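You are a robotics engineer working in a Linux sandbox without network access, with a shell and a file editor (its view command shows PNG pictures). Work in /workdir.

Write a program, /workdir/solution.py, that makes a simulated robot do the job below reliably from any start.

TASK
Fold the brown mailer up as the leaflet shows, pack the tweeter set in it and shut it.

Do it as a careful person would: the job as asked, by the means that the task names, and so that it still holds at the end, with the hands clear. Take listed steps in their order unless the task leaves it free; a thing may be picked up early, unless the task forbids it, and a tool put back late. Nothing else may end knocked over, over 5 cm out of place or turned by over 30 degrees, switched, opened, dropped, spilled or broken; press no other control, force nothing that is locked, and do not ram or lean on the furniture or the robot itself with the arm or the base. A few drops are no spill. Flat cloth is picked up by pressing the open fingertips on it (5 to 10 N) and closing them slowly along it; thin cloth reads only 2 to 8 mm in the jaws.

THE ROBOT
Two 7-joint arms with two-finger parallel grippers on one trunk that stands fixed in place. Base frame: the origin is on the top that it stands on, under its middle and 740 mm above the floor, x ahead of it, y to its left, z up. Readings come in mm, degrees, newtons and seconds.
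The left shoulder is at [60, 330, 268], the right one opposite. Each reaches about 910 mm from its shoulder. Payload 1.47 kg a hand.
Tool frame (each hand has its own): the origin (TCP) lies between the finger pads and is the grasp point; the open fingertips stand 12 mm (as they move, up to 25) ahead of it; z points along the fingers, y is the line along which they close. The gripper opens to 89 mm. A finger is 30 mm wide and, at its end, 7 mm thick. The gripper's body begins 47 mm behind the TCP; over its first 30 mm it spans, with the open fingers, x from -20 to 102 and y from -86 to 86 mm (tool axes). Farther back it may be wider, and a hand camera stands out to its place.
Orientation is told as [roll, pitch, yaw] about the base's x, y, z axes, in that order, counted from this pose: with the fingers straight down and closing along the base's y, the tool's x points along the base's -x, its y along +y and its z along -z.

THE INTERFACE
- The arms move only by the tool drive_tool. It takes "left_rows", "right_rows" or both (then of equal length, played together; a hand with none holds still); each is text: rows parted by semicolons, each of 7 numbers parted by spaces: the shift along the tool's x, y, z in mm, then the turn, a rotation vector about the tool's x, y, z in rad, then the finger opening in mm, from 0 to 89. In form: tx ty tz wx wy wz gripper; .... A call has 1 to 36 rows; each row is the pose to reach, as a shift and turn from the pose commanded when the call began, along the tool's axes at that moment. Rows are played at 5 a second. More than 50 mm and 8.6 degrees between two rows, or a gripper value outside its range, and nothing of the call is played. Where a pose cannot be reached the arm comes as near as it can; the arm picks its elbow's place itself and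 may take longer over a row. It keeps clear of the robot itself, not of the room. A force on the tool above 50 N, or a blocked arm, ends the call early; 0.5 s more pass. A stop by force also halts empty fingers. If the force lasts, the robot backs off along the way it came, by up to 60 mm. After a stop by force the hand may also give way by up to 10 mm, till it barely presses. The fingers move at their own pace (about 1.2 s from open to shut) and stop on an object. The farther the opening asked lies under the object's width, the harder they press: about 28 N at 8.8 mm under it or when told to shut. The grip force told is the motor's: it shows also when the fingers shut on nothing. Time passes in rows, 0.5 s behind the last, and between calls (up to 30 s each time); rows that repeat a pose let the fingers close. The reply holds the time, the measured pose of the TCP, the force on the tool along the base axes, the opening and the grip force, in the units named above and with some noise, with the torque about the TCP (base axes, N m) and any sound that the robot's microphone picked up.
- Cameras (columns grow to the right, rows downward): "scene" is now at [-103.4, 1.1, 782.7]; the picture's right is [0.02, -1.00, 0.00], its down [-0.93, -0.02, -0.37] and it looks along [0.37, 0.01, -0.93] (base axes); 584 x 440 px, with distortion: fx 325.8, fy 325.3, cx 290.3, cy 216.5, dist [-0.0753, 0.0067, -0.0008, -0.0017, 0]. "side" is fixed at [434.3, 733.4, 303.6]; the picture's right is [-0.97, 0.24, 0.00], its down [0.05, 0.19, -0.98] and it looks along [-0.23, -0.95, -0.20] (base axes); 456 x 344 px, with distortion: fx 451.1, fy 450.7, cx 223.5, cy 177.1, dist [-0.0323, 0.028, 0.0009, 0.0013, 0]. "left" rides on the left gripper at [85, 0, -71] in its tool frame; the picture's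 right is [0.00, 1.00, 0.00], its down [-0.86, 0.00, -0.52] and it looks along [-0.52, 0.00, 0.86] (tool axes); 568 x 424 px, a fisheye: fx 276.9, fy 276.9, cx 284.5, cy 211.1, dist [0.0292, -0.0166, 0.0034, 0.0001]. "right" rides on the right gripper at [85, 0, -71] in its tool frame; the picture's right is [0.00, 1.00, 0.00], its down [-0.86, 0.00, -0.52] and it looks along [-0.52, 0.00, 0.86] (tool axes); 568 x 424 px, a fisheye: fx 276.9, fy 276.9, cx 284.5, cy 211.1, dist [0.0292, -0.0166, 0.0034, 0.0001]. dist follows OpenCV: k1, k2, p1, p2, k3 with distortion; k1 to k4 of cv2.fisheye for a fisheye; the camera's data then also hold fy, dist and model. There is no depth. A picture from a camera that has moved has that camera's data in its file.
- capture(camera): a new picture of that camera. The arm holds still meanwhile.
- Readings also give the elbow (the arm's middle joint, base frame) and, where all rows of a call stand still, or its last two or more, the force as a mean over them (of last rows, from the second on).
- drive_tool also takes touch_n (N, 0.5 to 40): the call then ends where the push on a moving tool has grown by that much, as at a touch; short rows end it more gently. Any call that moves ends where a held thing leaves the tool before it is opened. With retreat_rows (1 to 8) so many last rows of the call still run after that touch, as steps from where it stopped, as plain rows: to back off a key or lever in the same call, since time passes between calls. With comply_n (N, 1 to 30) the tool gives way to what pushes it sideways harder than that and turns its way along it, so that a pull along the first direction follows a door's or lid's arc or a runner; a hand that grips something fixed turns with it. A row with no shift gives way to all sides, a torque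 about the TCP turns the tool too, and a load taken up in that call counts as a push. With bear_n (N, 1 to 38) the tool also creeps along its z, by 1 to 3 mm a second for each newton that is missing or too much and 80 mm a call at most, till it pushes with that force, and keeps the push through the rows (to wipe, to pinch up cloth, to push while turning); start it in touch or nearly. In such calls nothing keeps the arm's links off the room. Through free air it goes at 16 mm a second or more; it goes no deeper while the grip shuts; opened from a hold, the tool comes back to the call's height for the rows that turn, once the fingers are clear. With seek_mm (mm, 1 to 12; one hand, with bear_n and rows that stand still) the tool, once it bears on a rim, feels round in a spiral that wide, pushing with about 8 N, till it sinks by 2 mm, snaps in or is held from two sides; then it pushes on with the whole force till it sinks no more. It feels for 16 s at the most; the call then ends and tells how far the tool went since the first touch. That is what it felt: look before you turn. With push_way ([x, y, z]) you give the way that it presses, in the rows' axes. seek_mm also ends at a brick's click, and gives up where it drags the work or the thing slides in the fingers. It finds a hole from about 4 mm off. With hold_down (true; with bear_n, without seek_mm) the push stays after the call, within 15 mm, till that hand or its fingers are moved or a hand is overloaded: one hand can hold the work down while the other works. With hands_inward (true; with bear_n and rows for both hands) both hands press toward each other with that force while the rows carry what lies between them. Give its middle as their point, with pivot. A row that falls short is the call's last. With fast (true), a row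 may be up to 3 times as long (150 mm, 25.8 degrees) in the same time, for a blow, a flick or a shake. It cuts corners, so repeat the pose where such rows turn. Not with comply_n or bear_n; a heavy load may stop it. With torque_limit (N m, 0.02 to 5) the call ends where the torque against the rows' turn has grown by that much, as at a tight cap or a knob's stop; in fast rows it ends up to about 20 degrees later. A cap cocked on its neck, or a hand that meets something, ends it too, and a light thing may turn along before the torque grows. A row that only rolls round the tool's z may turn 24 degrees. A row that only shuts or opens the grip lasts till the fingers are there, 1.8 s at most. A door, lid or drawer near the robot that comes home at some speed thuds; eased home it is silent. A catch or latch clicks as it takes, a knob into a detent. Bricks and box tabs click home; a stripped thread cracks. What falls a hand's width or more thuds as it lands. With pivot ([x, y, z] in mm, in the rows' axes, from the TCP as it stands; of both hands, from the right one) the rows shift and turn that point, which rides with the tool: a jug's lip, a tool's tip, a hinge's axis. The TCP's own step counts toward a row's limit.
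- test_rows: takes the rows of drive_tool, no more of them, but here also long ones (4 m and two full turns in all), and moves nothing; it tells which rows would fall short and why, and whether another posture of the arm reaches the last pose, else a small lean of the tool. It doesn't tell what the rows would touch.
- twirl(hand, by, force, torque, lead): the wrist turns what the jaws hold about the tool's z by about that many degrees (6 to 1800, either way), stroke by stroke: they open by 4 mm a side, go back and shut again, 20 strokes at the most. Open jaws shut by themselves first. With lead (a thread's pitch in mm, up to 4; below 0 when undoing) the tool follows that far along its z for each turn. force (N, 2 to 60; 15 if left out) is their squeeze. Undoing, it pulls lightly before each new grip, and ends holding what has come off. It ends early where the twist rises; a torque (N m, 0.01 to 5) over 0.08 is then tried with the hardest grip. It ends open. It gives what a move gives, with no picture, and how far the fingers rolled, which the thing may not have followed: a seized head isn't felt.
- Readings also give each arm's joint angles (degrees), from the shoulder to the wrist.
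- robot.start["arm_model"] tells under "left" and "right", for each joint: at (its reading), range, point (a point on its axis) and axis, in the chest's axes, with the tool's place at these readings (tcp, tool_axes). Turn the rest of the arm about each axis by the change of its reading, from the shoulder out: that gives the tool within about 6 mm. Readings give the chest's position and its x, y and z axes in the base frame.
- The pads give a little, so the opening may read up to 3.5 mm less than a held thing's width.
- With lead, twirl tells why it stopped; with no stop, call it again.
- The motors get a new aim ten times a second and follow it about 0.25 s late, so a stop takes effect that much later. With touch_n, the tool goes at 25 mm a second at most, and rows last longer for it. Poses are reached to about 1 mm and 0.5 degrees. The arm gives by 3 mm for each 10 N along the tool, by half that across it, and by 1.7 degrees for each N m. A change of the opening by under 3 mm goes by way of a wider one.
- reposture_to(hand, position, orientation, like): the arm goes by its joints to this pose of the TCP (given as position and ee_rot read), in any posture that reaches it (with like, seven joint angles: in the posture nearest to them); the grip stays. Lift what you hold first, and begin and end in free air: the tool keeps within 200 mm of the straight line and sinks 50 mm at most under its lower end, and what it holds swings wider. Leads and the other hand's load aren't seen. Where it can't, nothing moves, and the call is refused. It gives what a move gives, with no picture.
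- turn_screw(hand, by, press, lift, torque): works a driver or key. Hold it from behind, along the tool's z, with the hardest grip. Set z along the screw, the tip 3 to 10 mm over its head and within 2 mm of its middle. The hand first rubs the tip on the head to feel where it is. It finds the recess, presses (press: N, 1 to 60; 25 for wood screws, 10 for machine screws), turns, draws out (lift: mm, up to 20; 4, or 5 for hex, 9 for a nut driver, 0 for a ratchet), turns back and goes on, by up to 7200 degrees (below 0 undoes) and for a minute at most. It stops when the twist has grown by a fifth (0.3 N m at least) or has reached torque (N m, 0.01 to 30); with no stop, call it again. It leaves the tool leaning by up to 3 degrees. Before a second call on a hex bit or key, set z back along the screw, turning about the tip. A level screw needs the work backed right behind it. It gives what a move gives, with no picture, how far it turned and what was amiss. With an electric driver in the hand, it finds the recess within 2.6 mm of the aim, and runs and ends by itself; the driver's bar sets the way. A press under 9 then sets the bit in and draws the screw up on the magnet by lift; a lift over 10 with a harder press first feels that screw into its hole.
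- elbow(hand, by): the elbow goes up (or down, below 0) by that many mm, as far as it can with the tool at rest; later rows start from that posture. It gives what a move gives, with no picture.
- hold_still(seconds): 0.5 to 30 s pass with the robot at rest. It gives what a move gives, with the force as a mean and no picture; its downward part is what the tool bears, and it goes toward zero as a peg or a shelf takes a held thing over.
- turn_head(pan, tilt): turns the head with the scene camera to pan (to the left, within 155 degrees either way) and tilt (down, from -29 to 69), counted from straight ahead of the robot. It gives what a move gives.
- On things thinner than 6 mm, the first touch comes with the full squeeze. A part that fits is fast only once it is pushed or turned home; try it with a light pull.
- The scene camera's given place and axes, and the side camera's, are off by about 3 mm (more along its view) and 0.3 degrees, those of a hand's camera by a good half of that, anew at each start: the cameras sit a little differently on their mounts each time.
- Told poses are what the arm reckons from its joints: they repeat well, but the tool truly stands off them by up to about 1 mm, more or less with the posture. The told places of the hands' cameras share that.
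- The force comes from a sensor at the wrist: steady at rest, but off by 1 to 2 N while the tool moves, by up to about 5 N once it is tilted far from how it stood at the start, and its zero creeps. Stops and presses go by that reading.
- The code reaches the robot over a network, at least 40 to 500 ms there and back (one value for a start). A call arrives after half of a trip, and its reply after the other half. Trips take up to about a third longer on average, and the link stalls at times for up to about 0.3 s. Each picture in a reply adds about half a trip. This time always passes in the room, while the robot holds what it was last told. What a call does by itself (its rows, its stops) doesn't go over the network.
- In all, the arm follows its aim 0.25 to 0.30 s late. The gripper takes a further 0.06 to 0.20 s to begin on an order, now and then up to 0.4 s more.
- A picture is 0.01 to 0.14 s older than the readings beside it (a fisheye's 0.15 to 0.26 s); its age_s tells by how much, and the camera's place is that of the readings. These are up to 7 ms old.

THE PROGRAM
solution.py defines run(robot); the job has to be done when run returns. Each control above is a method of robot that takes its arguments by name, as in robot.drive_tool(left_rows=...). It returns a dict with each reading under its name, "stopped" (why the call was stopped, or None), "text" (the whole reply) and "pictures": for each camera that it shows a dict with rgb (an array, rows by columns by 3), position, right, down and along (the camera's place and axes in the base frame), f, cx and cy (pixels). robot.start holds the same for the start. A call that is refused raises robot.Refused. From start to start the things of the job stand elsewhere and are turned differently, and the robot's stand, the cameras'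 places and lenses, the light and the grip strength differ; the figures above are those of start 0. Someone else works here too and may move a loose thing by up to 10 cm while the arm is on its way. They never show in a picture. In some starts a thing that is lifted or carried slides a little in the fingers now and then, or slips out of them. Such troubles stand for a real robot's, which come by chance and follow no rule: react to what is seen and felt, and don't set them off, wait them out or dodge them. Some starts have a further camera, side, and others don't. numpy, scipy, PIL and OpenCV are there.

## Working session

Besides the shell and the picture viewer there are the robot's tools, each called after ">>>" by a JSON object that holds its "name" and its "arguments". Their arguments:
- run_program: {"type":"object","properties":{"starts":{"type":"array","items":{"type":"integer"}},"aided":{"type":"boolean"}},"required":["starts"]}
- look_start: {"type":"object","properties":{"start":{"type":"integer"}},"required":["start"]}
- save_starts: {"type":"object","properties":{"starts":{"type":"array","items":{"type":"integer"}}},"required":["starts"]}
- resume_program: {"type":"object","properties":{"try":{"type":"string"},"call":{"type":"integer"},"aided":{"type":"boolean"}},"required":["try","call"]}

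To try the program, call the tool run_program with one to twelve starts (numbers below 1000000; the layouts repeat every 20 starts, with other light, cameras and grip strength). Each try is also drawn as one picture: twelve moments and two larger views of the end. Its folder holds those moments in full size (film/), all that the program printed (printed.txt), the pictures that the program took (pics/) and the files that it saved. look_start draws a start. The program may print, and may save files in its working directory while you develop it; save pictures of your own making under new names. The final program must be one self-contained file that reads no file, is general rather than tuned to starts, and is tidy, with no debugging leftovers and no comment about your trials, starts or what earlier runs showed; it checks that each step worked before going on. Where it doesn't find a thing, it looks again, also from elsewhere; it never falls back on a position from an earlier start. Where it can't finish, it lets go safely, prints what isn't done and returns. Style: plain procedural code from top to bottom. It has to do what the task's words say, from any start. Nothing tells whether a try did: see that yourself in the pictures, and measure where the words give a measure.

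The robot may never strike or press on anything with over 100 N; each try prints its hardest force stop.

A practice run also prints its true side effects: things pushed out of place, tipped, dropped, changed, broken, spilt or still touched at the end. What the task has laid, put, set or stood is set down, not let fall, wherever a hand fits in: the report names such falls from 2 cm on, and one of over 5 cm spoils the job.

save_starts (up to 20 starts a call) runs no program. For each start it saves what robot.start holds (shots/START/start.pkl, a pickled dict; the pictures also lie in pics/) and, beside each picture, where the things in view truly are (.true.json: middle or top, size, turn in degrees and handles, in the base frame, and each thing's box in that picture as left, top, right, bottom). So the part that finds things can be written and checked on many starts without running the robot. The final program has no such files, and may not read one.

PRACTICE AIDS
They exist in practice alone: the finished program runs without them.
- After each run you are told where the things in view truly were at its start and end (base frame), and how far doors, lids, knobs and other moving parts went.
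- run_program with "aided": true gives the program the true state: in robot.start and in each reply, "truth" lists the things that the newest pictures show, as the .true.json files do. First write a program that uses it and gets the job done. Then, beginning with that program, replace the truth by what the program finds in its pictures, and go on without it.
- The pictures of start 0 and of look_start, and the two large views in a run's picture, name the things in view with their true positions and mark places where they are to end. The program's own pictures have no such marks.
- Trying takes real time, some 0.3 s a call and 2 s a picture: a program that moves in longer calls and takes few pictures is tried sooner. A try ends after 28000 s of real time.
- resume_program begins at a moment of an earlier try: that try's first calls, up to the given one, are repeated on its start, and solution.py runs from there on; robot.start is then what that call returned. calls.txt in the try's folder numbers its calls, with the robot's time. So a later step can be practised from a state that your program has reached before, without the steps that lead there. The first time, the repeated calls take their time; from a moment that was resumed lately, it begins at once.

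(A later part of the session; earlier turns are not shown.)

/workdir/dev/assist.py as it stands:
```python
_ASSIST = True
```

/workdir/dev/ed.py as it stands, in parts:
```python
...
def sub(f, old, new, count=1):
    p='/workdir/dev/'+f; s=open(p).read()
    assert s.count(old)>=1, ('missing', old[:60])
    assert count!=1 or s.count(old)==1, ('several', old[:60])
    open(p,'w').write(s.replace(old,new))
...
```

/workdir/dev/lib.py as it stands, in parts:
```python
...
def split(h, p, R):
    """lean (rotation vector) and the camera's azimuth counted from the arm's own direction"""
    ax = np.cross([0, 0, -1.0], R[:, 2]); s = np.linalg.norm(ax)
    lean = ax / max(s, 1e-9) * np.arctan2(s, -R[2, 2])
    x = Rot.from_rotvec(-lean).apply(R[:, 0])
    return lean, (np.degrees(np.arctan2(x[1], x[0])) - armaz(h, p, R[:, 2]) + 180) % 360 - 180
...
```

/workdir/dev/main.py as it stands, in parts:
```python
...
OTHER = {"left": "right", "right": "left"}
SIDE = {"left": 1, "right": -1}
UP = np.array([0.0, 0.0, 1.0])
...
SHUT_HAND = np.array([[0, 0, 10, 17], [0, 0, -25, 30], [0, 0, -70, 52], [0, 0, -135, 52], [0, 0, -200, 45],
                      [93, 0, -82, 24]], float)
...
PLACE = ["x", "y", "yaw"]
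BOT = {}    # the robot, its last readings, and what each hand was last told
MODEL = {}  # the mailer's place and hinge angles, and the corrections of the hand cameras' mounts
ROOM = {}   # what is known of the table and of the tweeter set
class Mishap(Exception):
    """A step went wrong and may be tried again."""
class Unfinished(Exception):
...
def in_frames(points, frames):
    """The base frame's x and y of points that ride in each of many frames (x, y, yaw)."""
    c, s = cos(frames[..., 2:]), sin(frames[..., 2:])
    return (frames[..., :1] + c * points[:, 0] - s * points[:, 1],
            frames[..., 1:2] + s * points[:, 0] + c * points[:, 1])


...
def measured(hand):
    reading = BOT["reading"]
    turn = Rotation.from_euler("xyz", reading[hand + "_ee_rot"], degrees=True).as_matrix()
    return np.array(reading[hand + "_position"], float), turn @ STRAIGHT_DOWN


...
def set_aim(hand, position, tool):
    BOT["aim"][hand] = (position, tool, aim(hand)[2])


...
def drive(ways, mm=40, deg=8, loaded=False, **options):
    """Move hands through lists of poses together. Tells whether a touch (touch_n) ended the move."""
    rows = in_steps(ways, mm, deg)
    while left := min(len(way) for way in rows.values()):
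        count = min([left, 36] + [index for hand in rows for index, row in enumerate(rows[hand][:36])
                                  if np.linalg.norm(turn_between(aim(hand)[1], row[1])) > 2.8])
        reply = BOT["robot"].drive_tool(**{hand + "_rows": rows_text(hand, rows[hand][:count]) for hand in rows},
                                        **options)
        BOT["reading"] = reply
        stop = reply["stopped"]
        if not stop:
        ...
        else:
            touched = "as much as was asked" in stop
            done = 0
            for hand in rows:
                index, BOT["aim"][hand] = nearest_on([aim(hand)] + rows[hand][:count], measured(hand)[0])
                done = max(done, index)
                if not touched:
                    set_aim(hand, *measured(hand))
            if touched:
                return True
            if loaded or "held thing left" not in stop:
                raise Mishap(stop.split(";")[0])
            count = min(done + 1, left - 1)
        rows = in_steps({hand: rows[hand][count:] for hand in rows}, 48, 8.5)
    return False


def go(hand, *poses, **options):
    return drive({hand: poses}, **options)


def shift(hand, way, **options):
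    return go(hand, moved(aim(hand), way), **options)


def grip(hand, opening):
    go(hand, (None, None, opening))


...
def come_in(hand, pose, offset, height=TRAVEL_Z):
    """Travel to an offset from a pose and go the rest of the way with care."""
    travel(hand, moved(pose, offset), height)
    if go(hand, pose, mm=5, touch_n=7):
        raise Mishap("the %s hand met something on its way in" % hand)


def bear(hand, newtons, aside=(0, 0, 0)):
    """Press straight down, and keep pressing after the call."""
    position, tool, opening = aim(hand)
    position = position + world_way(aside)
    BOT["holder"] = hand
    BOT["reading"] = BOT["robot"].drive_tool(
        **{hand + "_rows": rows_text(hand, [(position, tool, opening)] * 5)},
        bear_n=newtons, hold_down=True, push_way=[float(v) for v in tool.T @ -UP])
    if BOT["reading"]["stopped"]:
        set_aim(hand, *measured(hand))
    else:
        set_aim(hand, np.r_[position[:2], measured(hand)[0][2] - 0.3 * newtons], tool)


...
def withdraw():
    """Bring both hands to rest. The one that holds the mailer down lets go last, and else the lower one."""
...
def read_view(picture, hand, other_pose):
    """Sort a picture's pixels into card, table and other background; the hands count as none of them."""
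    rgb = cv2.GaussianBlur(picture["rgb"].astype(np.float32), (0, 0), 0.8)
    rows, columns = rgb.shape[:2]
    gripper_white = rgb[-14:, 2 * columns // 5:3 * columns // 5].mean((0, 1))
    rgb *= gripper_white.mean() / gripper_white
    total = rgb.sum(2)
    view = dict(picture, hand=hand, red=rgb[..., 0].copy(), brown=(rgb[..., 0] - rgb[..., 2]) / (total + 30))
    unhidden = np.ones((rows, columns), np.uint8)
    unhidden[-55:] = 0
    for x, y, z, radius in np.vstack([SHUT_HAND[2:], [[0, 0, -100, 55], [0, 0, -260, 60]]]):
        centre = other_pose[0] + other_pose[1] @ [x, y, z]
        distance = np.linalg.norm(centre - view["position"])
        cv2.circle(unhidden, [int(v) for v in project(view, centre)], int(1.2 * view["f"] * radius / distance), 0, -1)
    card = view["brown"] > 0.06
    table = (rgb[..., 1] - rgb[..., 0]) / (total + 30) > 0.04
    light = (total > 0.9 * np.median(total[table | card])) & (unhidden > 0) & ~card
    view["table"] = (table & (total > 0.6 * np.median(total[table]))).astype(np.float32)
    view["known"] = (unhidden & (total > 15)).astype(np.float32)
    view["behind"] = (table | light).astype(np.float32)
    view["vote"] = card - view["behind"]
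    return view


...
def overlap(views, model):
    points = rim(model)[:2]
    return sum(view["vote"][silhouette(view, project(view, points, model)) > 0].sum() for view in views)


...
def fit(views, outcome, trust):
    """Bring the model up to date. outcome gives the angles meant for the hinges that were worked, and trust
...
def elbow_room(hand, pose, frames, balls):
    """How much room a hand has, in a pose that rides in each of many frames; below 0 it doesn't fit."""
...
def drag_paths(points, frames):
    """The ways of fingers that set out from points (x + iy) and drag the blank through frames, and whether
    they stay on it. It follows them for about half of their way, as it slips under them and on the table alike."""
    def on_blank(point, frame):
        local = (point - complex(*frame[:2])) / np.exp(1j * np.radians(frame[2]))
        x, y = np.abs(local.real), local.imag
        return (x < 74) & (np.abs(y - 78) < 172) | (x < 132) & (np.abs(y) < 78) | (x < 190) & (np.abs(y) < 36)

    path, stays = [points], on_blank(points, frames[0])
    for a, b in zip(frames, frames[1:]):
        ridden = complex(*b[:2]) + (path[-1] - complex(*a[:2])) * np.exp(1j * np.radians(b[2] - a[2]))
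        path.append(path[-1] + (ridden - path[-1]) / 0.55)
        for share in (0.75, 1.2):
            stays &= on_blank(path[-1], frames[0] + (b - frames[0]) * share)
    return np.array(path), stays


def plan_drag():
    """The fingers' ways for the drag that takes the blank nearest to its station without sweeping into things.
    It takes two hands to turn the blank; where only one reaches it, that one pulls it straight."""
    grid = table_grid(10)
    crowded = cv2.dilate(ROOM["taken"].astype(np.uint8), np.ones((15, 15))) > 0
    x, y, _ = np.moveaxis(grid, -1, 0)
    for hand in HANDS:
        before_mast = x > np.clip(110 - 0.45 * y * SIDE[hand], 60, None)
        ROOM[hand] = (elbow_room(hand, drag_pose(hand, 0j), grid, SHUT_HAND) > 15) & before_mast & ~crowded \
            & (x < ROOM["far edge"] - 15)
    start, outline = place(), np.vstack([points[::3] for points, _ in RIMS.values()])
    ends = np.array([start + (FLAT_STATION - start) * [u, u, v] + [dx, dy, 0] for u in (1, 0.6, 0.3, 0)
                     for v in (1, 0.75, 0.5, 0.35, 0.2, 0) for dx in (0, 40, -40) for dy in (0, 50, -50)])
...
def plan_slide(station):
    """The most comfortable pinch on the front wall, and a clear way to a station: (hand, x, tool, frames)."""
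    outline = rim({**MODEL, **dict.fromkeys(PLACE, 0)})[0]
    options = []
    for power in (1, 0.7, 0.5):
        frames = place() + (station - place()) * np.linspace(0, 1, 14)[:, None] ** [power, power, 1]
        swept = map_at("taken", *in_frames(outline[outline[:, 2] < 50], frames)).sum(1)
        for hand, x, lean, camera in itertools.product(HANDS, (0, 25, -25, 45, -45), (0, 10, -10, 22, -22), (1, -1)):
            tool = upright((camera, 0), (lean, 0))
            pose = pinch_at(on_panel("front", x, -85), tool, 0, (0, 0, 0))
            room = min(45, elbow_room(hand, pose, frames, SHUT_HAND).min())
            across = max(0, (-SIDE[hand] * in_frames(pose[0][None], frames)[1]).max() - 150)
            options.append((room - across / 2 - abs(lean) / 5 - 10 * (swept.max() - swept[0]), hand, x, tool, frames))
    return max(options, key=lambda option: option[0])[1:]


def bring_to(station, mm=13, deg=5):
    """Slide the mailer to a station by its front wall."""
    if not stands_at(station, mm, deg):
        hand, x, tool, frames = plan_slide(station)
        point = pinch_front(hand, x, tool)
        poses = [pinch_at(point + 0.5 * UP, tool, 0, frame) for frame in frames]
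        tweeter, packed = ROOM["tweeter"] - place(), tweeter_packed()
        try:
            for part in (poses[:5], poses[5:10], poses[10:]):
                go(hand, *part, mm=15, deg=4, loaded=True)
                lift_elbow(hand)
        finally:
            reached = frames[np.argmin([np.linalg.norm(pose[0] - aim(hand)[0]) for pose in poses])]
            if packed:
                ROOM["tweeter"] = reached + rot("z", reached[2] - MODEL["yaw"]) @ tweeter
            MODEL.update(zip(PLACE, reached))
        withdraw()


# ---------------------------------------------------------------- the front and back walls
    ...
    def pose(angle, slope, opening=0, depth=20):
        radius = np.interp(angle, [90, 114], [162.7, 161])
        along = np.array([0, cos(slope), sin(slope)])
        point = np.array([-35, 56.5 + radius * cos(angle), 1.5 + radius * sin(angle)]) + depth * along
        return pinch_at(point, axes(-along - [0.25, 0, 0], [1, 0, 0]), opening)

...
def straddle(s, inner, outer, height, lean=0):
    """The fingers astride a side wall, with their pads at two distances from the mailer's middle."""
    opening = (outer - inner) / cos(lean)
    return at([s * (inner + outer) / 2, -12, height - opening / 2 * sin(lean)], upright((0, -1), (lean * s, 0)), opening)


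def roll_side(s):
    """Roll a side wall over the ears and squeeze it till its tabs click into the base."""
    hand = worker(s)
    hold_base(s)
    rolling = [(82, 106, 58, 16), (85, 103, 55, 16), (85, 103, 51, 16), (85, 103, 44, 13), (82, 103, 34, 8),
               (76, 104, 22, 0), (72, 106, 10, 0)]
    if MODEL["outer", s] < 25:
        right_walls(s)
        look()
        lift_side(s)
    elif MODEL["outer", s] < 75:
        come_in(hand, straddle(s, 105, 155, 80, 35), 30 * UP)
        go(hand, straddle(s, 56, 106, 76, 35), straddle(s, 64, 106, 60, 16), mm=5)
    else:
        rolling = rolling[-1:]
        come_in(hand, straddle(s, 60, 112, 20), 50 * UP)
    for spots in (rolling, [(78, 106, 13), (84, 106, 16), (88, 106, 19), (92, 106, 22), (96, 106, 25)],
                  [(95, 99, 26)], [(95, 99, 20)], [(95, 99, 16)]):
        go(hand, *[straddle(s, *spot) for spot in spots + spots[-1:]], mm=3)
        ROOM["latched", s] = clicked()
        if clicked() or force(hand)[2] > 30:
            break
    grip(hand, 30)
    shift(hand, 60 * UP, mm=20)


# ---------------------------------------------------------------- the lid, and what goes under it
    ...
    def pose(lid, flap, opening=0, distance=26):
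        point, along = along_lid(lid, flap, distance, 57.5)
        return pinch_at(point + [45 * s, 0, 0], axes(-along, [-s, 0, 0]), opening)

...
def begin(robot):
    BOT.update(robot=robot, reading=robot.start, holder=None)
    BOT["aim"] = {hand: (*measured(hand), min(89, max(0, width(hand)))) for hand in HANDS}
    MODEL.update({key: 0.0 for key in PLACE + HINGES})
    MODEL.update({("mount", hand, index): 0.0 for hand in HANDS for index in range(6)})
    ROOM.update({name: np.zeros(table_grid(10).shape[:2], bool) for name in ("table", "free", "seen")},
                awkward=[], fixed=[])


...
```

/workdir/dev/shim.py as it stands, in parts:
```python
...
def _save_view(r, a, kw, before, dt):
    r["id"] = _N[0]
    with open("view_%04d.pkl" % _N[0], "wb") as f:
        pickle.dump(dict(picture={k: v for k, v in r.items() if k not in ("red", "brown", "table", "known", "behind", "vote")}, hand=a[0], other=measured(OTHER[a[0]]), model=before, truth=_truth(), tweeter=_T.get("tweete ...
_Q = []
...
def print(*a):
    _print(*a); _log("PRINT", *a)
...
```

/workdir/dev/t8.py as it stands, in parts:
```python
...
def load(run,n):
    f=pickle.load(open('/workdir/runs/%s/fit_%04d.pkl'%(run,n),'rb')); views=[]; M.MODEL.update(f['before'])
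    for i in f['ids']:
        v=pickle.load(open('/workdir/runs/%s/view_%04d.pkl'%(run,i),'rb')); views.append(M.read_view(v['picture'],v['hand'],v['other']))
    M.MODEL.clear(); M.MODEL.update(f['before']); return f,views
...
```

```bash
cd /workdir; python3 - <<'E'
import sys; sys.path.insert(0,'/workdir/dev')
from ed import *
sub('p3','''    they stay on it. It follows them for about half of their way, as it slips under them and on the table alike."""''','''    they stay on it. It slips under them on the way, and the more so when it has to turn."""''')
sub('p3','''    path, stays = [points], on_blank(points, frames[0])
''','''    path, stays = [points], on_blank(points, frames[0])
    follows = np.interp(abs(frames[-1][2] - frames[0][2]), [8, 30], [0.88, 0.58])
''')
sub('p3','(ridden - path[-1]) / 0.55','(ridden - path[-1]) / follows')
sub('p3','np.ones((15, 15))) > 0','np.ones((19, 21)), anchor=(7, 9)) > 0')
sub('p1','''            if touched:
                return True
            if loaded or "held thing left" not in stop:
                raise Mishap(stop.split(";")[0])
''','''            if touched:
                return True
            holder = BOT["holder"]
            if holder and "its limit" in stop:
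                set_aim(holder, *measured(holder))
            if holder not in rows and "(%s hand): the force" % holder in stop and BOT["hold"] > 12:
                bear(holder, 0.8 * BOT["hold"])
            elif loaded or "held thing left" not in stop:
                raise Mishap(stop.split(";")[0])
''')
sub('p1','''    """Move hands through lists of poses together. Tells whether a touch (touch_n) ended the move."""''','''    """Move hands through lists of poses together. Tells whether a touch (touch_n) ended the move.
    After a jolt on the hand that holds the mailer down, that hand presses more lightly and the move goes on."""''')
sub('p1','''    BOT["holder"] = hand
    BOT["reading"]''','''    BOT.update(holder=hand, hold=newtons)
    BOT["reading"]''')
sub('p4','''        come_in(hand, straddle(s, 60, 112, 20), 50 * UP)
''','''        come_in(hand, straddle(s, 60, 112, 20), 50 * UP)
    go(hand, *[straddle(s, *spot) for spot in rolling + rolling[-1:]], mm=3)
    bear(OTHER[hand], 13)
''')
sub('p4','''    for spots in (rolling, [(78, 106, 13), (84, 106, 16), (88, 106, 19), (92, 106, 22), (96, 106, 25)],
''','''    for spots in ([(78, 106, 13), (84, 106, 16), (88, 106, 19), (92, 106, 22), (96, 106, 25)],
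''')
sub('p4','''    grip(hand, 30)
    shift(hand, 60 * UP, mm=20)
''','''    grip(hand, 30)
    shift(hand, 60 * UP, mm=20)
    withdraw()
''')
sub('p4','''            room = min(45, elbow_room(hand, pose, frames, SHUT_HAND).min())
            across = max(0, (-SIDE[hand] * in_frames(pose[0][None], frames)[1]).max() - 150)
            options.append((room - across / 2 - abs(lean) / 5 - 10 * (swept.max() - swept[0]), hand, x, tool, frames))
''','''            room = min(45, elbow_room(hand, pose, frames, SHUT_HAND).min())
            across = max(0, (-SIDE[hand] * in_frames(pose[0][None], frames)[1]).max() - 140)
            merit = room - across - abs(lean) / 5 - 10 * (swept.max() - swept[0]) - 40 * ROOM["balked"].count(hand)
            options.append((merit, hand, x, tool, frames))
''')
sub('p4','''        hand, x, tool, frames = plan_slide(station)
''','''        hand, x, tool, frames = plan_slide(station)
        ROOM["balked"].append(hand)
''')
sub('p4','''            MODEL.update(zip(PLACE, reached))
        withdraw()
''','''            MODEL.update(zip(PLACE, reached))
        ROOM["balked"] = []
        withdraw()
''')
sub('p9','awkward=[], fixed=[])','awkward=[], balked=[], fixed=[])')
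E
cat dev/ed.py; dev/mk dev/assist.py; python3 - <<'E'
import numpy as np,cv2
a=np.zeros((30,40),np.uint8); a[15,25]=1
d=cv2.dilate(a,np.ones((19,21)),anchor=(7,9)); ys,xs=np.nonzero(d); print(xs.min()-25,xs.max()-25,ys.min()-15,ys.max()-15)
E
sed -i 's/\*0.55\*k/*0.85*k/' dev/t6.py; python3 dev/t6.py 1 0.7 | cut -c1-260
```

```text
import re
def sub(f, old, new, count=1):
    p='/workdir/dev/'+f; s=open(p).read()
    assert s.count(old)>=1, ('missing', old[:60])
    assert count!=1 or s.count(old)==1, ('several', old[:60])
    open(p,'w').write(s.replace(old,new))
def fn(f, name, new):
    p='/workdir/dev/'+f; s=open(p).read()
    m=re.search(r'^def %s\(.*?(?=^\S|\Z)'%name, s[:]+'', re.S|re.M)
    start=s.index('def %s('%name) if s.startswith('def %s('%name) else s.index('\ndef %s('%name)+1
    rest=s[start:]; m=re.search(r'\n\n\n(?=\S)',rest); end=start+(m.start()+1 if m else len(rest))
    open(p,'w').write(s[:start]+new.strip('\n')+'\n'+s[end:])
-13 7 -9 9
0 [ 227. -166. 115.] [ 208. -145. 58.] [ 208. -145. 14.] [ 208. -145. 0.] 0.4s
0 [ 227. -166. 115.] [ 214. -151. 75.] [ 238. -147. 36.] [ 217. -146. 11.] [ 211. -145. 3.] 0.4s
1 [ 199. -104. 103.] [ 202. -116. 52.] [ 205. -134. 0.] 0.3s
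1 [ 199. -104. 103.] [ 201. -113. 67.] [ 201. -113. 32.] [ 206. -135. 10.] [ 207. -142. 3.] 0.5s
2 [ 188. -150. 104.] [194. -98. 52.] [ 202. -126. 13.] [ 208. -145. 0.] 0.4s
2 [ 188. -150. 104.] [ 192. -114. 68.] [ 192. -114. 32.] [ 203. -136. 10.] [ 207. -142. 3.] 0.5s
3 [140. -47. 106.] [ 141. -106. 69.] [ 181. -106. 34.] [ 197. -129. 0.] [ 208. -145. 0.] 0.7s
3 [140. -47. 106.] [141. -88. 80.] [141. -88. 52.] [ 169. -112. 34.] [ 196. -135. 16.] [ 204. -142. 5.] 0.9s
4 [ 279. -168. 80.] [ 248. -145. 20.] [ 208. -145. 0.] 0.2s
4 [ 279. -168. 80.] [ 257. -152. 38.] [ 223. -147. 11.] [ 212. -146. 3.] 0.2s
5 [ 239. -241. 71.] [ 230. -212. 18.] [ 208. -145. 0.] 0.2s
5 [ 239. -241. 71.] [ 232. -221. 34.] [ 215. -168. 10.] [ 210. -152. 3.] 0.3s
6 [ 216. -187. 79.] [ 208. -145. 20.] [ 208. -145. 0.] 0.2s
6 [ 216. -187. 79.] [ 210. -158. 38.] [ 209. -149. 11.] [ 208. -146. 3.] 0.2s
7 [ 246. -151. 79.] [ 223. -147. 20.] [ 208. -145. 0.] 0.2s
7 [ 246. -151. 79.] [ 230. -148. 38.] [ 215. -146. 11.] [ 210. -145. 3.] 0.2s
8 [182. -96. 61.] [ 238. -125. 15.] [ 208. -145. 0.] 0.2s
8 [182. -96. 61.] [ 221. -117. 29.] [ 212. -136. 9.] [ 209. -142. 3.] 0.2s
9 [ 218. -128. 109.] [ 208. -145. 54.] [ 208. -145. 14.] [ 208. -145. 0.] 0.4s
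9 [ 218. -128. 109.] [ 211. -140. 71.] [ 210. -142. 34.] [ 209. -144. 10.] [ 208. -145. 3.] 0.5s
10 [ 244. -150. 95.] [ 208. -145. 48.] [ 208. -145. 12.] [ 208. -145. 0.] 0.3s
10 [ 244. -150. 95.] [ 219. -146. 62.] [ 211. -145. 29.] [ 209. -145. 9.] [ 208. -145. 3.] 0.4s
11 [ 211. -103. 53.] [ 210. -116. 0.] [ 208. -145. 0.] 0.1s
11 [ 211. -103. 53.] [ 210. -112. 16.] [ 209. -135. 5.] 0.1s
12 [ 186. -151. 68.] [ 186. -101. 17.] [ 208. -145. 0.] 0.2s
12 [ 186. -151. 68.] [ 186. -116. 32.] [ 201. -136. 10.] [ 206. -142. 3.] 0.2s
13 [ 176. -135. 76.] [168. -95. 19.] [ 208. -145. 0.] 0.2s
13 [ 176. -135. 76.] [ 170. -107. 36.] [ 186. -123. 11.] [ 201. -138. 3.] 0.2s
14 [258. -87. 60.] [ 208. -145. 0.] 0.0s
14 [258. -87. 60.] [ 223. -128. 18.] [ 212. -140. 5.] [ 209. -143. 2.] 0.1s
15 [ 35. 170. -91.] ONE[120.+160.j 193. +69.j] [ 97. 93. -91.] [ 90. -29. -46.] [ 201. -148. 0.] 0.7s
15 [ 35. 170. -91.] ONE[120.+160.j 193. +69.j] [ 78. 116. -91.] [ 78. 61. -78.] [104. -25. -51.] [ 177. -109. -15.] [ 199. -134. -5.] [ 203. -139. -1.] 1.1s
16 [ 87. 169. -88.] [ 87. 119. -88.] [ 83. -10. -44.] [ 168. -145. 0.] [ 208. -145. 0.] 0.5s
16 [ 87. 169. -88.] [ 87. 134. -88.] [ 84. 75. -66.] [108. -52. -32.] [ 178. -126. -9.] [ 191. -134. -3.] [ 198. -139. -1.] 0.7s
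17 [239. -21. 84.] [248. -95. 21.] [ 208. -145. 0.] 0.2s
17 [239. -21. 84.] [245. -73. 40.] [ 219. -123. 12.] [ 211. -139. 4.] 0.2s
18 [ 239. -101. 127.] [ 220. -127. 64.] [ 220. -127. 0.] [ 208. -145. 0.] 0.3s
18 [ 239. -101. 127.] [ 226. -119. 83.] [ 222. -125. 39.] [ 212. -139. 12.] [ 209. -143. 4.] 0.5s
19 [147. -83. 100.] [125. -52. 50.] [150. -80. 25.] [ 185. -119. 6.] [ 208. -145. 0.] 0.6s
19 [147. -83. 100.] [132. -61. 65.] [136. -61. 31.] [ 158. -120. 23.] [ 179. -130. 15.] [ 199. -141. 5.] 0.7sTraceback (most recent call last):
  File "<stdin>", line 3, in <module>
  File "/workdir/dev/ed.py", line 3, in sub
    p='/workdir/dev/'+f; s=open(p).read()
                           ~~~~^^^
FileNotFoundError: [Errno 2] No such file or directory: '/workdir/dev/p3'
```

```bash
cd /workdir; sed -i "s#p='/workdir/dev/'+f;#p='/workdir/dev/'+f.replace('.py','')+'.py';#" dev/ed.py; python3 - <<'E'
import sys; sys.path.insert(0,'/workdir/dev')
from ed import *
sub('p3','''    they stay on it. It follows them for about half of their way, as it slips under them and on the table alike."""''','''    they stay on it. It slips under them on the way, and the more so when it has to turn."""''')
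sub('p3','''    path, stays = [points], on_blank(points, frames[0])
''','''    path, stays = [points], on_blank(points, frames[0])
    follows = np.interp(abs(frames[-1][2] - frames[0][2]), [8, 30], [0.88, 0.58])
''')
sub('p3','(ridden - path[-1]) / 0.55','(ridden - path[-1]) / follows')
sub('p3','np.ones((15, 15))) > 0','np.ones((19, 21)), anchor=(7, 9)) > 0')
sub('p1','''            if touched:
                return True
            if loaded or "held thing left" not in stop:
                raise Mishap(stop.split(";")[0])
''','''            if touched:
                return True
            holder = BOT["holder"]
            if holder and "its limit" in stop:
                set_aim(holder, *measured(holder))
            if holder not in rows and "(%s hand): the force" % holder in stop and BOT["hold"] > 12:
                bear(holder, 0.8 * BOT["hold"])
            elif loaded or "held thing left" not in stop:
                raise Mishap(stop.split(";")[0])
''')
sub('p1','''    """Move hands through lists of poses together. Tells whether a touch (touch_n) ended the move."""''','''    """Move hands through lists of poses together. Tells whether a touch (touch_n) ended the move.
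    After a jolt on the hand that holds the mailer down, that hand presses more lightly and the move goes on."""''')
sub('p1','''    BOT["holder"] = hand
    BOT["reading"]''','''    BOT.update(holder=hand, hold=newtons)
    BOT["reading"]''')
sub('p4','''        come_in(hand, straddle(s, 60, 112, 20), 50 * UP)
''','''        come_in(hand, straddle(s, 60, 112, 20), 50 * UP)
    go(hand, *[straddle(s, *spot) for spot in rolling + rolling[-1:]], mm=3)
    bear(OTHER[hand], 13)
''')
sub('p4','''    for spots in (rolling, [(78, 106, 13), (84, 106, 16), (88, 106, 19), (92, 106, 22), (96, 106, 25)],
''','''    for spots in ([(78, 106, 13), (84, 106, 16), (88, 106, 19), (92, 106, 22), (96, 106, 25)],
''')
sub('p4','''    grip(hand, 30)
    shift(hand, 60 * UP, mm=20)
''','''    grip(hand, 30)
    shift(hand, 60 * UP, mm=20)
    withdraw()
''')
sub('p4','''            room = min(45, elbow_room(hand, pose, frames, SHUT_HAND).min())
            across = max(0, (-SIDE[hand] * in_frames(pose[0][None], frames)[1]).max() - 150)
            options.append((room - across / 2 - abs(lean) / 5 - 10 * (swept.max() - swept[0]), hand, x, tool, frames))
''','''            room = min(45, elbow_room(hand, pose, frames, SHUT_HAND).min())
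            across = max(0, (-SIDE[hand] * in_frames(pose[0][None], frames)[1]).max() - 140)
            merit = room - across - abs(lean) / 5 - 10 * (swept.max() - swept[0]) - 40 * ROOM["balked"].count(hand)
            options.append((merit, hand, x, tool, frames))
''')
sub('p4','''        hand, x, tool, frames = plan_slide(station)
''','''        hand, x, tool, frames = plan_slide(station)
        ROOM["balked"].append(hand)
''')
sub('p4','''            MODEL.update(zip(PLACE, reached))
        withdraw()
''','''            MODEL.update(zip(PLACE, reached))
        ROOM["balked"] = []
        withdraw()
''')
sub('p9','awkward=[], fixed=[])','awkward=[], balked=[], fixed=[])')
E
dev/mk dev/assist.py; python3 dev/t6.py 1 0.7 | cut -c1-260 | grep "^1[569]\|^3\|FAIL"; python3 dev/t8.py 062_start10 300 2>&1 | tail -5
```

```text
3 [140. -47. 106.] [ 160. -126. 69.] [168. -95. 17.] [ 208. -145. 0.] 0.4s
3 [140. -47. 106.] [ 154. -103. 80.] [ 182. -103. 52.] [ 193. -120. 25.] [ 204. -138. 7.] [ 207. -143. 2.] 0.7s
15 [ 35. 170. -91.] ONE[140.+180.j 213. -35.j] [ 97. -13. -91.] [123. -92. -73.] [ 149. -158. -36.] [ 224. -150. 0.] [ 208. -145. 0.] 1.0s
15 [ 35. 170. -91.] ONE[140.+180.j 213. -35.j] [ 78. 42. -91.] [ 77. 3. -78.] [105. -63. -59.] [133. -98. -28.] [ 177. -143. -8.] [ 190. -144. -3.] [ 197. -144. -1.] 1.1s
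16 [ 87. 169. -88.] [ 87. 119. -88.] [ 83. 40. -88.] [ 81. -16. -57.] [ 119. -104. -29.] [ 208. -145. 0.] 0.6s
16 [ 87. 169. -88.] [ 87. 134. -88.] [ 84. 75. -88.] [ 82. 29. -76.] [ 82. -6. -49.] [107. -99. -23.] [ 178. -131. -7.] [ 190. -137. -2.] [ 198. -140. -1.] 0.9s
19 [147. -83. 100.] [165. -52. 50.] [168. -95. 12.] [ 208. -145. 0.] 0.4s
19 [147. -83. 100.] [160. -61. 65.] [160. -61. 31.] [ 194. -120. 15.] [ 204. -137. 4.] 0.5s
Traceback (most recent call last):
  File "/workdir/dev/t8.py", line 25, in <module>
    print(M.fit(views,f['outcome']),M.place(),{k:(round(M.MODEL[k]),f['truth'].get(k)) for k in M.HINGES if abs(M.MODEL[k]-f['truth'].get(k,M.MODEL[k]))>4})
          ~~~~~^^^^^^^^^^^^^^^^^^^^
TypeError: fit() missing 1 required positional argument: 'trust'
```

```bash
cd /workdir; sed -i "s/M.fit(views,f\['outcome'\])/M.fit(views,f['outcome'],40)/" dev/t8.py; cat dev/t8.py; python3 dev/t8.py 062_start10 300 2>&1 | tail -5; dev/tr 062_start10 284 300 200
```

```text
# re-run a saved fit: python3 dev/t8.py RUN N [out.png]
import sys,pickle; sys.path.insert(0,'/workdir/dev')
import numpy as np, cv2, main as M
np.set_printoptions(suppress=True,precision=1,linewidth=200)
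def load(run,n):
    f=pickle.load(open('/workdir/runs/%s/fit_%04d.pkl'%(run,n),'rb')); views=[]; M.MODEL.update(f['before'])
    for i in f['ids']:
        v=pickle.load(open('/workdir/runs/%s/view_%04d.pkl'%(run,i),'rb')); views.append(M.read_view(v['picture'],v['hand'],v['other']))
    M.MODEL.clear(); M.MODEL.update(f['before']); return f,views
def draw(views,out,z=2):
    ims=[]
    for v in views:
        im=cv2.resize(np.ascontiguousarray(v['rgb'][...,::-1]),None,fx=z,fy=z,interpolation=cv2.INTER_CUBIC); px=M.project(v,M.rim(M.MODEL))
        for o in np.split(px[0],M.RIM_ENDS): cv2.polylines(im,[np.round((o+.5)*z*4-2).astype(np.int32)],True,(0,255,255),1,cv2.LINE_AA,2)
        vt=cv2.resize(((v['vote']+1)*127).astype(np.uint8),None,fx=z,fy=z,interpolation=cv2.INTER_NEAREST)
        a,b=(px[0].min(0)*z-40).clip(0).astype(int),(px[0].max(0)*z+40).astype(int)
        c=np.vstack([im[a[1]:b[1],a[0]:b[0]],cv2.cvtColor(vt,8)[a[1]:b[1],a[0]:b[0]]]); ims.append(cv2.resize(c,(int(c.shape[1]*800/c.shape[0]),800)))
    cv2.imwrite(out,np.hstack(ims))
if __name__=='__main__':
    f,views=load(sys.argv[1],int(sys.argv[2])); print(f['outcome'])
    s=M.search
    def search(*a):
        r=s(*a); print(round(r),M.place(),{k:round(M.MODEL[k]) for k in f['outcome']}); return r
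    M.search=search
    print(M.fit(views,f['outcome'],40),M.place(),{k:(round(M.MODEL[k]),f['truth'].get(k)) for k in M.HINGES if abs(M.MODEL[k]-f['truth'].get(k,M.MODEL[k]))>4})
    draw(views,'/workdir/v.png')
          ~~~~~^^^^^^^^^^^^^^^^^^^^^^^
  File "/workdir/dev/main.py", line 650, in fit
    spread = {**{name: 4 for name in HINGES if abs(MODEL[name]) > 1 and name not in ROOM["fixed"]}, **loose}
                                                                                    ~~~~^^^^^^^^^
KeyError: 'fixed'
#284 capture<look |
#285 589.2 reposture<travel L[-339.8 29.4 267.5] F[0.2 0. -0.2] g89 q[-11 -50 14 147 11 83 -153] |
#286 592.9 fly<travel L[-154.4 105. 58. ] F[-1.6 -1.5 2.4] g0 | FW=88
#287 593.9 lift_elbow<fly L[-154.5 104.8 58.1] F[-1.7 -1.3 2.3] g0 |
#288 594.9 lift_elbow<fly L[-154.5 104.9 58.1] F[-1.7 -1.5 2.3] g0 |
#289 595.9 lift_elbow<fly L[-154.5 104.9 58.1] F[-1.7 -1.4 2.2] g0 |
#290 597.0 lift_elbow<fly L[-154.5 104.9 58.1] F[-1.6 -1.6 2.3] g0 |
#291 599.9 come_in<fold_ear L[-130.5 99.1 12.9] F[-1.7 -1.5 2.7] g0 q[121 -44 -110 152 -18 14 -159] |
#292 603.0 fold_ear<fold_up L[-69.7 29.1 12.7] F[-3.6 -1.2 1.4] g0 | BW=83 lbe=152
#293 611.7 fold_ear<fold_up L[-69.7 29. 12.6] F[-3. -1. 1.8] g0 R[59.1 -10.8 4.9] F[0.1 0.5 28.2] g34 |
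#294 613.5 fold_ear<fold_up L[-118.1 26. 14. ] F[-1.7 -1.1 1.8] g0 | lbe=90
#295 614.8 fold_ear<fold_up L[-140.1 1.2 75.8] F[-0.8 0.4 1.1] g0 |
#296 618.1 fly<travel L[-339.2 29.4 256.8] F[0.2 -0.1 -0.1] g0 |
#297 619.4 lift_elbow<fly L[-338.9 29.4 256.6] F[-0.1 0.2 -0.2] g0 |
#298 624.2 reposture<travel L[-339.5 29.7 255.5] F[-0.4 0.1 -0.3] g0 q[-29 -55 25 146 21 87 75] |
#299 625.7 fly<travel L[-339.7 29.5 262.9] F[-0.1 -0.1 -0.3] g75 |
#300 capture<look |
#300 == STEP 8 folding a front ear in
```

```bash
cd /workdir; sed -i "s/^def load(run,n):/M.ROOM['fixed']=[]\ndef load(run,n):/" dev/t8.py; python3 dev/t8.py 062_start10 300 2>&1 | tail -7
```

```text
{('back ear', -1): 85}
10307 [274.6 -50.5 -88.6] {('back ear', -1): 85}
10307 [274.6 -50.5 -88.6] {('back ear', -1): 47}
10341 [272.6 -50.5 -89.4] {('back ear', -1): 14}
10211 [271.6 -51.5 -90.1] {('back ear', -1): 6}
True [270.8 -49.4 -89.9] {('back ear', -1): (12, 89.9)}
```

View /workdir/v.png

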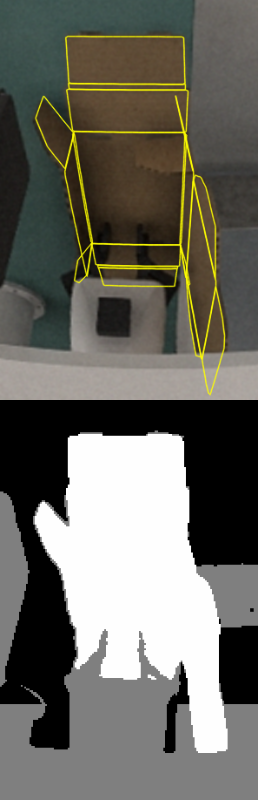

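```bash
cd /workdir; cat dev/t9.py; ls runs/06[0-2]*/fit_*.pkl | wc -l; ls runs/05[0-9]*/fit_*.pkl | wc -l
```

```text
# evidence for the outcome in all saved fits
import sys,glob,re; sys.path.insert(0,'/workdir/dev')
from t8 import *
s=M.search; L=[]
def search(*a):
    r=s(*a); L.append(r); return r
M.search=search
for run in sys.argv[1:]:
    o=''
    for p in sorted(glob.glob('/workdir/runs/%s/fit_*.pkl'%run)):
        n=int(p[-8:-4]); f,views=load(run,n)
        if not f['outcome']: continue
        L.clear(); M.fit(views,f['outcome']); k=list(f['outcome'])[0]
        o+=' %d:%s%d %s/%s[%+d %+d]'%(n,''.join(map(str,k)).replace(' ','')[:9],len(views),round(M.MODEL[k]),round(f['truth'].get(k,-99)),L[0]-L[1],L[0]-L[3])
    print(run,o)
223
18
```

```bash
cd /workdir; cat > dev/t15.py <<'E'
# evaluate fit on all saved looks; also with the next step's outcome on the picture from before that step
import sys,glob,re; sys.path.insert(0,'/workdir/dev')
from t8 import *
from multiprocessing import Pool
def name(k): return ''.join(map(str,k)).replace(' ','')[:9]
def fixed(model): 
    return [(k,s) for s in (1,-1) if abs(model['outer',s]-89.5)<1.5 and abs(model['inner',s]-98.5)<2 for k in ('outer','top','inner','back ear','front ear')]
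def one(job):
    run,n,nxt=job; f,views=load(run,n); t=f['truth']
    if 'x' not in t: return None
    out=f['outcome']; trust=40
    if nxt:
        g=pickle.load(open('/workdir/runs/%s/fit_%04d.pkl'%(run,nxt),'rb')); out=g['outcome']; M.MODEL.update(g['before']); M.MODEL.update({k:f['after'][k] for k in M.PLACE})
    M.ROOM['fixed']=fixed(M.MODEL)
    ok=M.fit(views,out,trust)
    e=np.hypot(M.MODEL['x']-t['x'],M.MODEL['y']-t['y'])
    bad={name(k):(round(M.MODEL[k]),round(t[k])) for k in M.HINGES if k in t and abs(M.MODEL[k]-t[k])>(25 if nxt else 10)}
    k0=[abs(M.MODEL[k]-t[k]) for k in list(out)[:1] if k in t]
    return run,n,nxt,ok,e,bad,k0
if __name__=='__main__':
    jobs=[]
    for r in sorted(glob.glob('/workdir/runs/*')):
        run=r.split('/')[-1]
        if not re.match(sys.argv[1],run): continue
        ns=[int(p[-8:-4]) for p in sorted(glob.glob(r+'/fit_*.pkl'))]
        F=[pickle.load(open(r+'/fit_%04d.pkl'%n,'rb')) for n in ns]
        for i,n in enumerate(ns):
            jobs.append((run,n,0))
            if i+1<len(ns) and F[i+1]['outcome'] and np.hypot(F[i]['after']['x']-F[i+1]['before']['x'],F[i]['after']['y']-F[i+1]['before']['y'])<6 and len(F[i]['ids'])==len(F[i+1]['ids']): jobs.append((run,n,ns[i+1]))
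    R=[r for r in Pool(2).map(one,jobs) if r]
    for neg in (0,1):
        Q=[r for r in R if bool(r[2])==neg]
        print('NEG' if neg else 'POS',len(Q),'pose err mean %.2f'%np.mean([r[4] for r in Q]),'angle err mean %.2f'%np.mean(sum([r[6] for r in Q],[])))
        for r in Q:
            if r[5] or r[4]>4.5 or not r[3]: print(' ',r[0],r[1],'' if r[3] else 'NOTOK','%.1f'%r[4],r[5])
E
cat dev/p[0-9].py > dev/main.py; time OMP_NUM_THREADS=1 python3 dev/t15.py '06[0-2]'
```

```text
POS 223 pose err mean 1.61 angle err mean 4.18
  060_start19 233  0.8 {'flap': (49, 60)}
  060_start19 404  1.4 {'frontear-': (4, -20)}
  060_start19 441  1.8 {'front': (77, 90)}
  060_start19 491  1.5 {'front': (78, 90)}
  060_start3 217  1.9 {'flap': (49, 59)}
  060_start3 459  2.1 {'top1': (-5, 6)}
  060_start3 660  2.3 {'flap': (84, 95)}
  060_start5 212  1.9 {'flap': (72, 58)}
  060_start5 486  5.1 {}
  060_start5 519  1.2 {'outer-1': (79, 90)}
  060_start7 481  1.9 {'outer-1': (79, 90)}
  062_start10 300  1.6 {'backear-1': (12, 90)}
  062_start10 495  1.4 {'top-1': (42, 55), 'inner-1': (65, 35)}
  062_start10 520  2.8 {'outer-1': (70, 50), 'top-1': (70, 24), 'inner-1': (73, 56)}
  062_start15 527  2.0 {'inner-1': (65, 32)}
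  062_start15 554  2.4 {'top-1': (56, 18), 'inner-1': (32, 62)}
  062_start15 575  10.8 {'frontear-': (90, 72), 'outer-1': (89, 40), 'top-1': (80, 26), 'inner-1': (98, 39)}
  062_start19 247  1.2 {'lid': (12, 1)}
  062_start19 316  9.0 {}
NEG 47 pose err mean 2.05 angle err mean 10.95
  060_start19 381  1.9 {'backear-1': (85, -11)}
  060_start5 486  4.6 {}
  060_start5 529  3.3 {'wing-1': (97, 1)}
  060_start7 367  4.8 {}
  062_start15 536  1.1 {'inner-1': (72, 32)}
  062_start15 554  1.7 {'outer-1': (89, 48), 'top-1': (80, 18), 'inner-1': (98, 62)}
  062_start19 529  2.5 {'wing-1': (95, 0)}
  062_start19 548  1.1 {'wing1': (95, -1)}
real	0m56.631s
user	1m46.408s
sys	0m1.468s
```

```bash
cd /workdir; python3 - <<'E'
import sys; sys.path.insert(0,'/workdir/dev')
from ed import *
sub('p2','''    view["vote"] = card - view["behind"]
''','''    view["vote"] = card - view["behind"]
    view["sure"] = view["vote"] * (np.abs(cv2.blur(view["vote"], (3, 3))) > 0.99)
''')
sub('p2','return sum(view["vote"][silhouette','return sum(view["sure"][silhouette')
sub('shim','"behind", "vote")','"behind", "vote", "sure")')
E
cat dev/p[0-9].py > dev/main.py; OMP_NUM_THREADS=1 python3 dev/t15.py '06[0-2]'; sed -i 's/cv2.blur(view\["vote"\], (3, 3))/cv2.blur(view["vote"], (5, 5))/' dev/main.py;  OMP_NUM_THREADS=1 python3 dev/t15.py '06[0-2]'
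```

```text
POS 223 pose err mean 1.63 angle err mean 4.47
  060_start10 212  1.3 {'flap': (48, 59)}
  060_start19 233  0.8 {'flap': (49, 60)}
  060_start19 258  1.4 {'back': (45, 58), 'lid': (14, 1), 'flap': (21, 3)}
  060_start19 404  1.4 {'frontear-': (4, -20)}
  060_start19 441  1.8 {'front': (77, 90)}
  060_start19 491  1.5 {'front': (78, 90)}
  060_start3 217  1.9 {'flap': (49, 59)}
  060_start3 459  2.1 {'top1': (-5, 6)}
  060_start3 660  2.4 {'flap': (84, 95)}
  060_start5 237  2.5 {'back': (45, 61), 'lid': (18, 1), 'flap': (27, 2)}
  060_start5 486  5.0 {}
  060_start5 519  1.2 {'outer-1': (78, 90)}
  062_start10 495  1.6 {'top-1': (38, 55), 'inner-1': (59, 35)}
  062_start10 520  3.4 {'outer-1': (82, 50), 'top-1': (80, 24), 'inner-1': (99, 56)}
  062_start10 540  1.9 {'outer-1': (86, 52), 'top-1': (80, 31), 'inner-1': (98, 70)}
  062_start15 527  2.0 {'inner-1': (65, 32)}
  062_start15 554  2.6 {'outer-1': (89, 48), 'top-1': (80, 18), 'inner-1': (98, 62)}
  062_start15 575  10.9 {'frontear-': (90, 72), 'outer-1': (85, 40), 'top-1': (80, 26), 'inner-1': (98, 39)}
  062_start19 247  1.2 {'lid': (13, 1)}
  062_start19 316  11.5 {}
NEG 47 pose err mean 2.10 angle err mean 14.57
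  060_start19 381  1.8 {'backear-1': (85, -11)}
  060_start3 582  3.2 {'wing-1': (93, 1)}
  060_start5 529  3.3 {'wing-1': (97, 1)}
  060_start7 367  4.9 {}
  062_start10 503  2.7 {'outer-1': (82, 50), 'top-1': (80, 55), 'inner-1': (98, 35)}
  062_start10 520  3.4 {'outer-1': (86, 50), 'top-1': (80, 24), 'inner-1': (98, 56)}
  062_start15 536  1.5 {'outer-1': (87, 51), 'inner-1': (98, 32)}
  062_start15 554  1.9 {'outer-1': (89, 48), 'top-1': (80, 18), 'inner-1': (98, 62)}
  062_start19 529  2.4 {'wing-1': (95, 0)}
  062_start19 548  1.1 {'wing1': (95, -1)}
POS 223 pose err mean 1.63 angle err mean 4.18
  060_start19 233  0.9 {'flap': (49, 60)}
  060_start19 404  1.6 {'frontear-': (4, -20)}
  060_start19 441  1.8 {'front': (78, 90)}
  060_start19 491  1.5 {'front': (76, 90)}
  060_start3 217  1.9 {'flap': (49, 59)}
  060_start3 459  2.0 {'top1': (-5, 6)}
  060_start3 660  2.3 {'flap': (84, 95)}
  060_start5 486  5.0 {}
  060_start5 519  1.1 {'outer-1': (78, 90)}
  062_start10 495  1.6 {'top-1': (40, 55), 'inner-1': (56, 35)}
  062_start10 520  3.5 {'outer-1': (84, 50), 'top-1': (80, 24), 'inner-1': (99, 56)}
  062_start10 540  1.9 {'outer-1': (86, 52), 'top-1': (80, 31), 'inner-1': (98, 70)}
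  062_start15 527  1.9 {'inner-1': (65, 32)}
  062_start15 554  2.4 {'outer-1': (89, 48), 'top-1': (80, 18), 'inner-1': (98, 62)}
  062_start15 575  10.9 {'frontear-': (90, 72), 'outer-1': (89, 40), 'top-1': (80, 26), 'inner-1': (98, 39)}
  062_start19 247  1.2 {'lid': (14, 1)}
  062_start19 316  11.3 {}
NEG 47 pose err mean 2.11 angle err mean 22.72
  060_start19 381  1.8 {'backear-1': (85, -11)}
  060_start3 582  3.1 {'wing-1': (93, 1)}
  060_start5 529  3.3 {'wing-1': (97, 1)}
  060_start5 546  1.5 {'wing1': (98, -1)}
  060_start7 367  4.9 {}
  060_start7 491  2.5 {'wing1': (95, -1)}
  062_start10 503  2.7 {'outer-1': (83, 50), 'top-1': (80, 55), 'inner-1': (98, 35)}
  062_start10 520  3.0 {'outer-1': (85, 50), 'top-1': (80, 24), 'inner-1': (98, 56)}
  062_start15 536  1.5 {'outer-1': (88, 51), 'inner-1': (98, 32)}
  062_start15 554  1.8 {'outer-1': (89, 48), 'top-1': (80, 18), 'inner-1': (98, 62)}
  062_start19 300  1.7 {'backear-1': (85, -11)}
  062_start19 356  4.4 {'backear1': (85, -11)}
  062_start19 529  2.4 {'wing-1': (95, 0)}
  062_start19 548  1.1 {'wing1': (95, -1)}
```

```bash
cd /workdir; python3 - <<'E'
import sys; sys.path.insert(0,'/workdir/dev')
from ed import *
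sub('p2','''    view["sure"] = view["vote"] * (np.abs(cv2.blur(view["vote"], (3, 3))) > 0.99)
''','')
sub('p2','return sum(view["sure"][silhouette','return sum(view["vote"][silhouette')
E
cat dev/p[0-9].py > dev/main.py; grep -v "drag\|blank" runs/062_start19/log.txt | cut -c1-200 | sed -n 8,60p;  python3 dev/t8.py 062_start19 316
```

```text
#133 280 work x 230 ahead 999 far edge 290
#133 280 == STEP 3 folding the front wall up
#144 304 fitR q [0.89] 0.1s model [ 205.  -134.3   -2.4] err [ 0.  -0.3 -0.4]
#172 367 fitLR q [0.93] 0.7s model [ 203.8 -129.4   -4.1] err [-0.2 -0.4 -0.1] lfe=-21/-25
#172 367 == STEP 4 raising the tuck flap
#191 408 fitL q [1.0] 0.1s model [ 208.  -143.4    0.1] err [-0.  -0.4  0.1] lfe=-23/-25
#220 458 fitLR q [0.92] 0.4s model [ 209.7 -145.7    1.1] err [-0.3 -0.7  0.1] rfe=-28/-25 lfe=-21/-25
#220 458 == STEP 5 raising the back wall
#228 474 fitL q [0.91] 0.1s model [ 210.3 -147.8    2.9] err [-0.7 -2.8  1.9] rfe=-28/-25 lfe=-21/-25
#247 520 fitLR q [0.88] 0.7s model [ 217.2 -164.9    3.9] err [-0.8 -0.9 -0.1] BW=55/62 LID=12/1 TF=3/7 rfe=-29/-25 lfe=-21/-25
#247 520 ASSIST
#247 520 == STEP 6 setting the back wall upright
#273 578 fitR q [0.8] 0.1s model [230.3 -48.8 -90.1] err [ 1.3  0.2 -0.1]
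#289 623 fitLR q [0.89] 1.0s model [227.1 -49.4 -89.7] err [-0.9 -0.4  0.3]
#289 623 == STEP 7 folding a back ear in
#300 646 fitL q [0.97] 0.1s model [226.4 -48.5 -90. ] err [-1.6  0.5 -0. ]
#316 689 fitL q [0.68] 0.3s model [236.9 -47.8 -86.8] err [8.9 1.2 3.2] BW=85/82 rbe=-5/-11 lbe=85/88
#316 689 ASSIST
#316 689 == STEP 8 folding a front ear in
#329 729 fitL q [0.99] 0.4s model [227.2 -48.2 -89.9] err [-0.8  0.8  0.1] FW=89/86 lfe=85/88
#329 729 == STEP 9 folding a back ear in
#356 788 fitR q [0.93] 0.1s model [232.   47.7 -91.1] err [ 4.  -0.3 -1.1] lfe=85/88
#372 833 fitR q [0.85] 0.2s model [231.5  47.  -91. ] err [ 2.5 -1.  -1. ] FW=93/90 rbe=87/89 lfe=85/88
#372 833 == STEP 10 folding a front ear in
#385 873 fitR q [0.86] 0.3s model [231.1  46.9 -90.9] err [ 2.1 -1.1 -0.9] FW=91/86 lfe=85/88
#385 873 == STEP 11 rolling a side wall
#396 904 fitR q [0.95] 0.1s model [227.5  45.6 -89.6] err [-1.5 -2.4  0.4] FW=96/90 lfe=85/88
#434 985 fitR q [0.96] 0.6s model [227.6  42.5 -89.7] err [-1.4 -0.5  0.3] FW=96/89 ro=95/90 lfe=85/88
#434 985 == STEP 12 rolling a side wall
#464 1049 fitL q [0.96] 0.1s model [229.6 -47.4 -90.7] err [-2.4  0.6 -0.7] FW=93/90 lfe=85/88
#475 1079 fitL q [0.98] 0.1s model [230.5 -46.8 -90.4] err [-1.5  1.2 -0.4] FW=92/89 lfe=85/88
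#514 1160 fitL q [0.95] 0.4s model [230.1 -45.1 -90.4] err [-1.9 -0.1 -0.4] FW=91/88 lfe=85/90 lo=85/90
#514 1160 == STEP 13 folding a wing in
#529 1187 fitL q [0.99] 0.1s model [229.1 -43.5 -90.5] err [-1.9  1.5 -0.5]
#536 1213 fitL q [0.98] 0.2s model [227.8 -45.1 -90.8] err [-3.2 -0.1 -0.8] BW=88/91 lw=98/95
#536 1213 == STEP 14 folding a wing in
#548 1236 fitR q [0.97] 0.1s model [228.1 -47.4 -90.4] err [-0.9 -0.4  0.6] FW=94/90
#555 1263 fitR q [0.98] 0.2s model [227.9 -47.7 -90.5] err [-1.1 -0.7  0.5] FW=94/90
#555 1263 == STEP 15 folding the tuck flap
#575 1311 fitLR q [0.97] 0.6s model [227.3 -47.5 -90.8] err [-1.7 -0.5  0.2] FW=94/90
#575 1311 == STEP 16 packing the tweeter set
#575 1311 grasp [ 0.   0.  15.1] [-0.4 -0.  -0.9] cam [ 0.9  0.  -0.4] [array([205. , 142.8, -90.8]), array([202.3, -47.2, -90.8]), array([225.3, -47.5, -90.8])]
#578 1318 tweeter [0.71, 0.74] 0.1s [226. 345.   1.] err [ 0. -1.  1.]
#588 1341 tweeter [0.65, 0.68] 0.1s [223.3 -49.5 -91. ] err [-1.7 -2.5  0. ]
#588 1341 == STEP 17 shutting the lid
#630 1452 fitLR q [0.94] 0.5s model [ 231.5  -70.3 -115.4] err [-1.5  1.7 -0.4] FW=96/90 TF=81/84
#630 1452 PRINT The tweeter set is packed and the mailer is shut.
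#630 1452 end
{('back ear', -1): 85}
8629 [227.4 -48.5 -90. ] {('back ear', -1): 85}
8629 [227.4 -48.5 -90. ] {('back ear', -1): 47}
8629 [227.4 -48.5 -90. ] {('back ear', -1): 14}
8573 [226.4 -48.5 -90. ] {('back ear', -1): -1}
True [236.9 -47.8 -86.8] {('back ear', 1): (-5, -11.0)}
```

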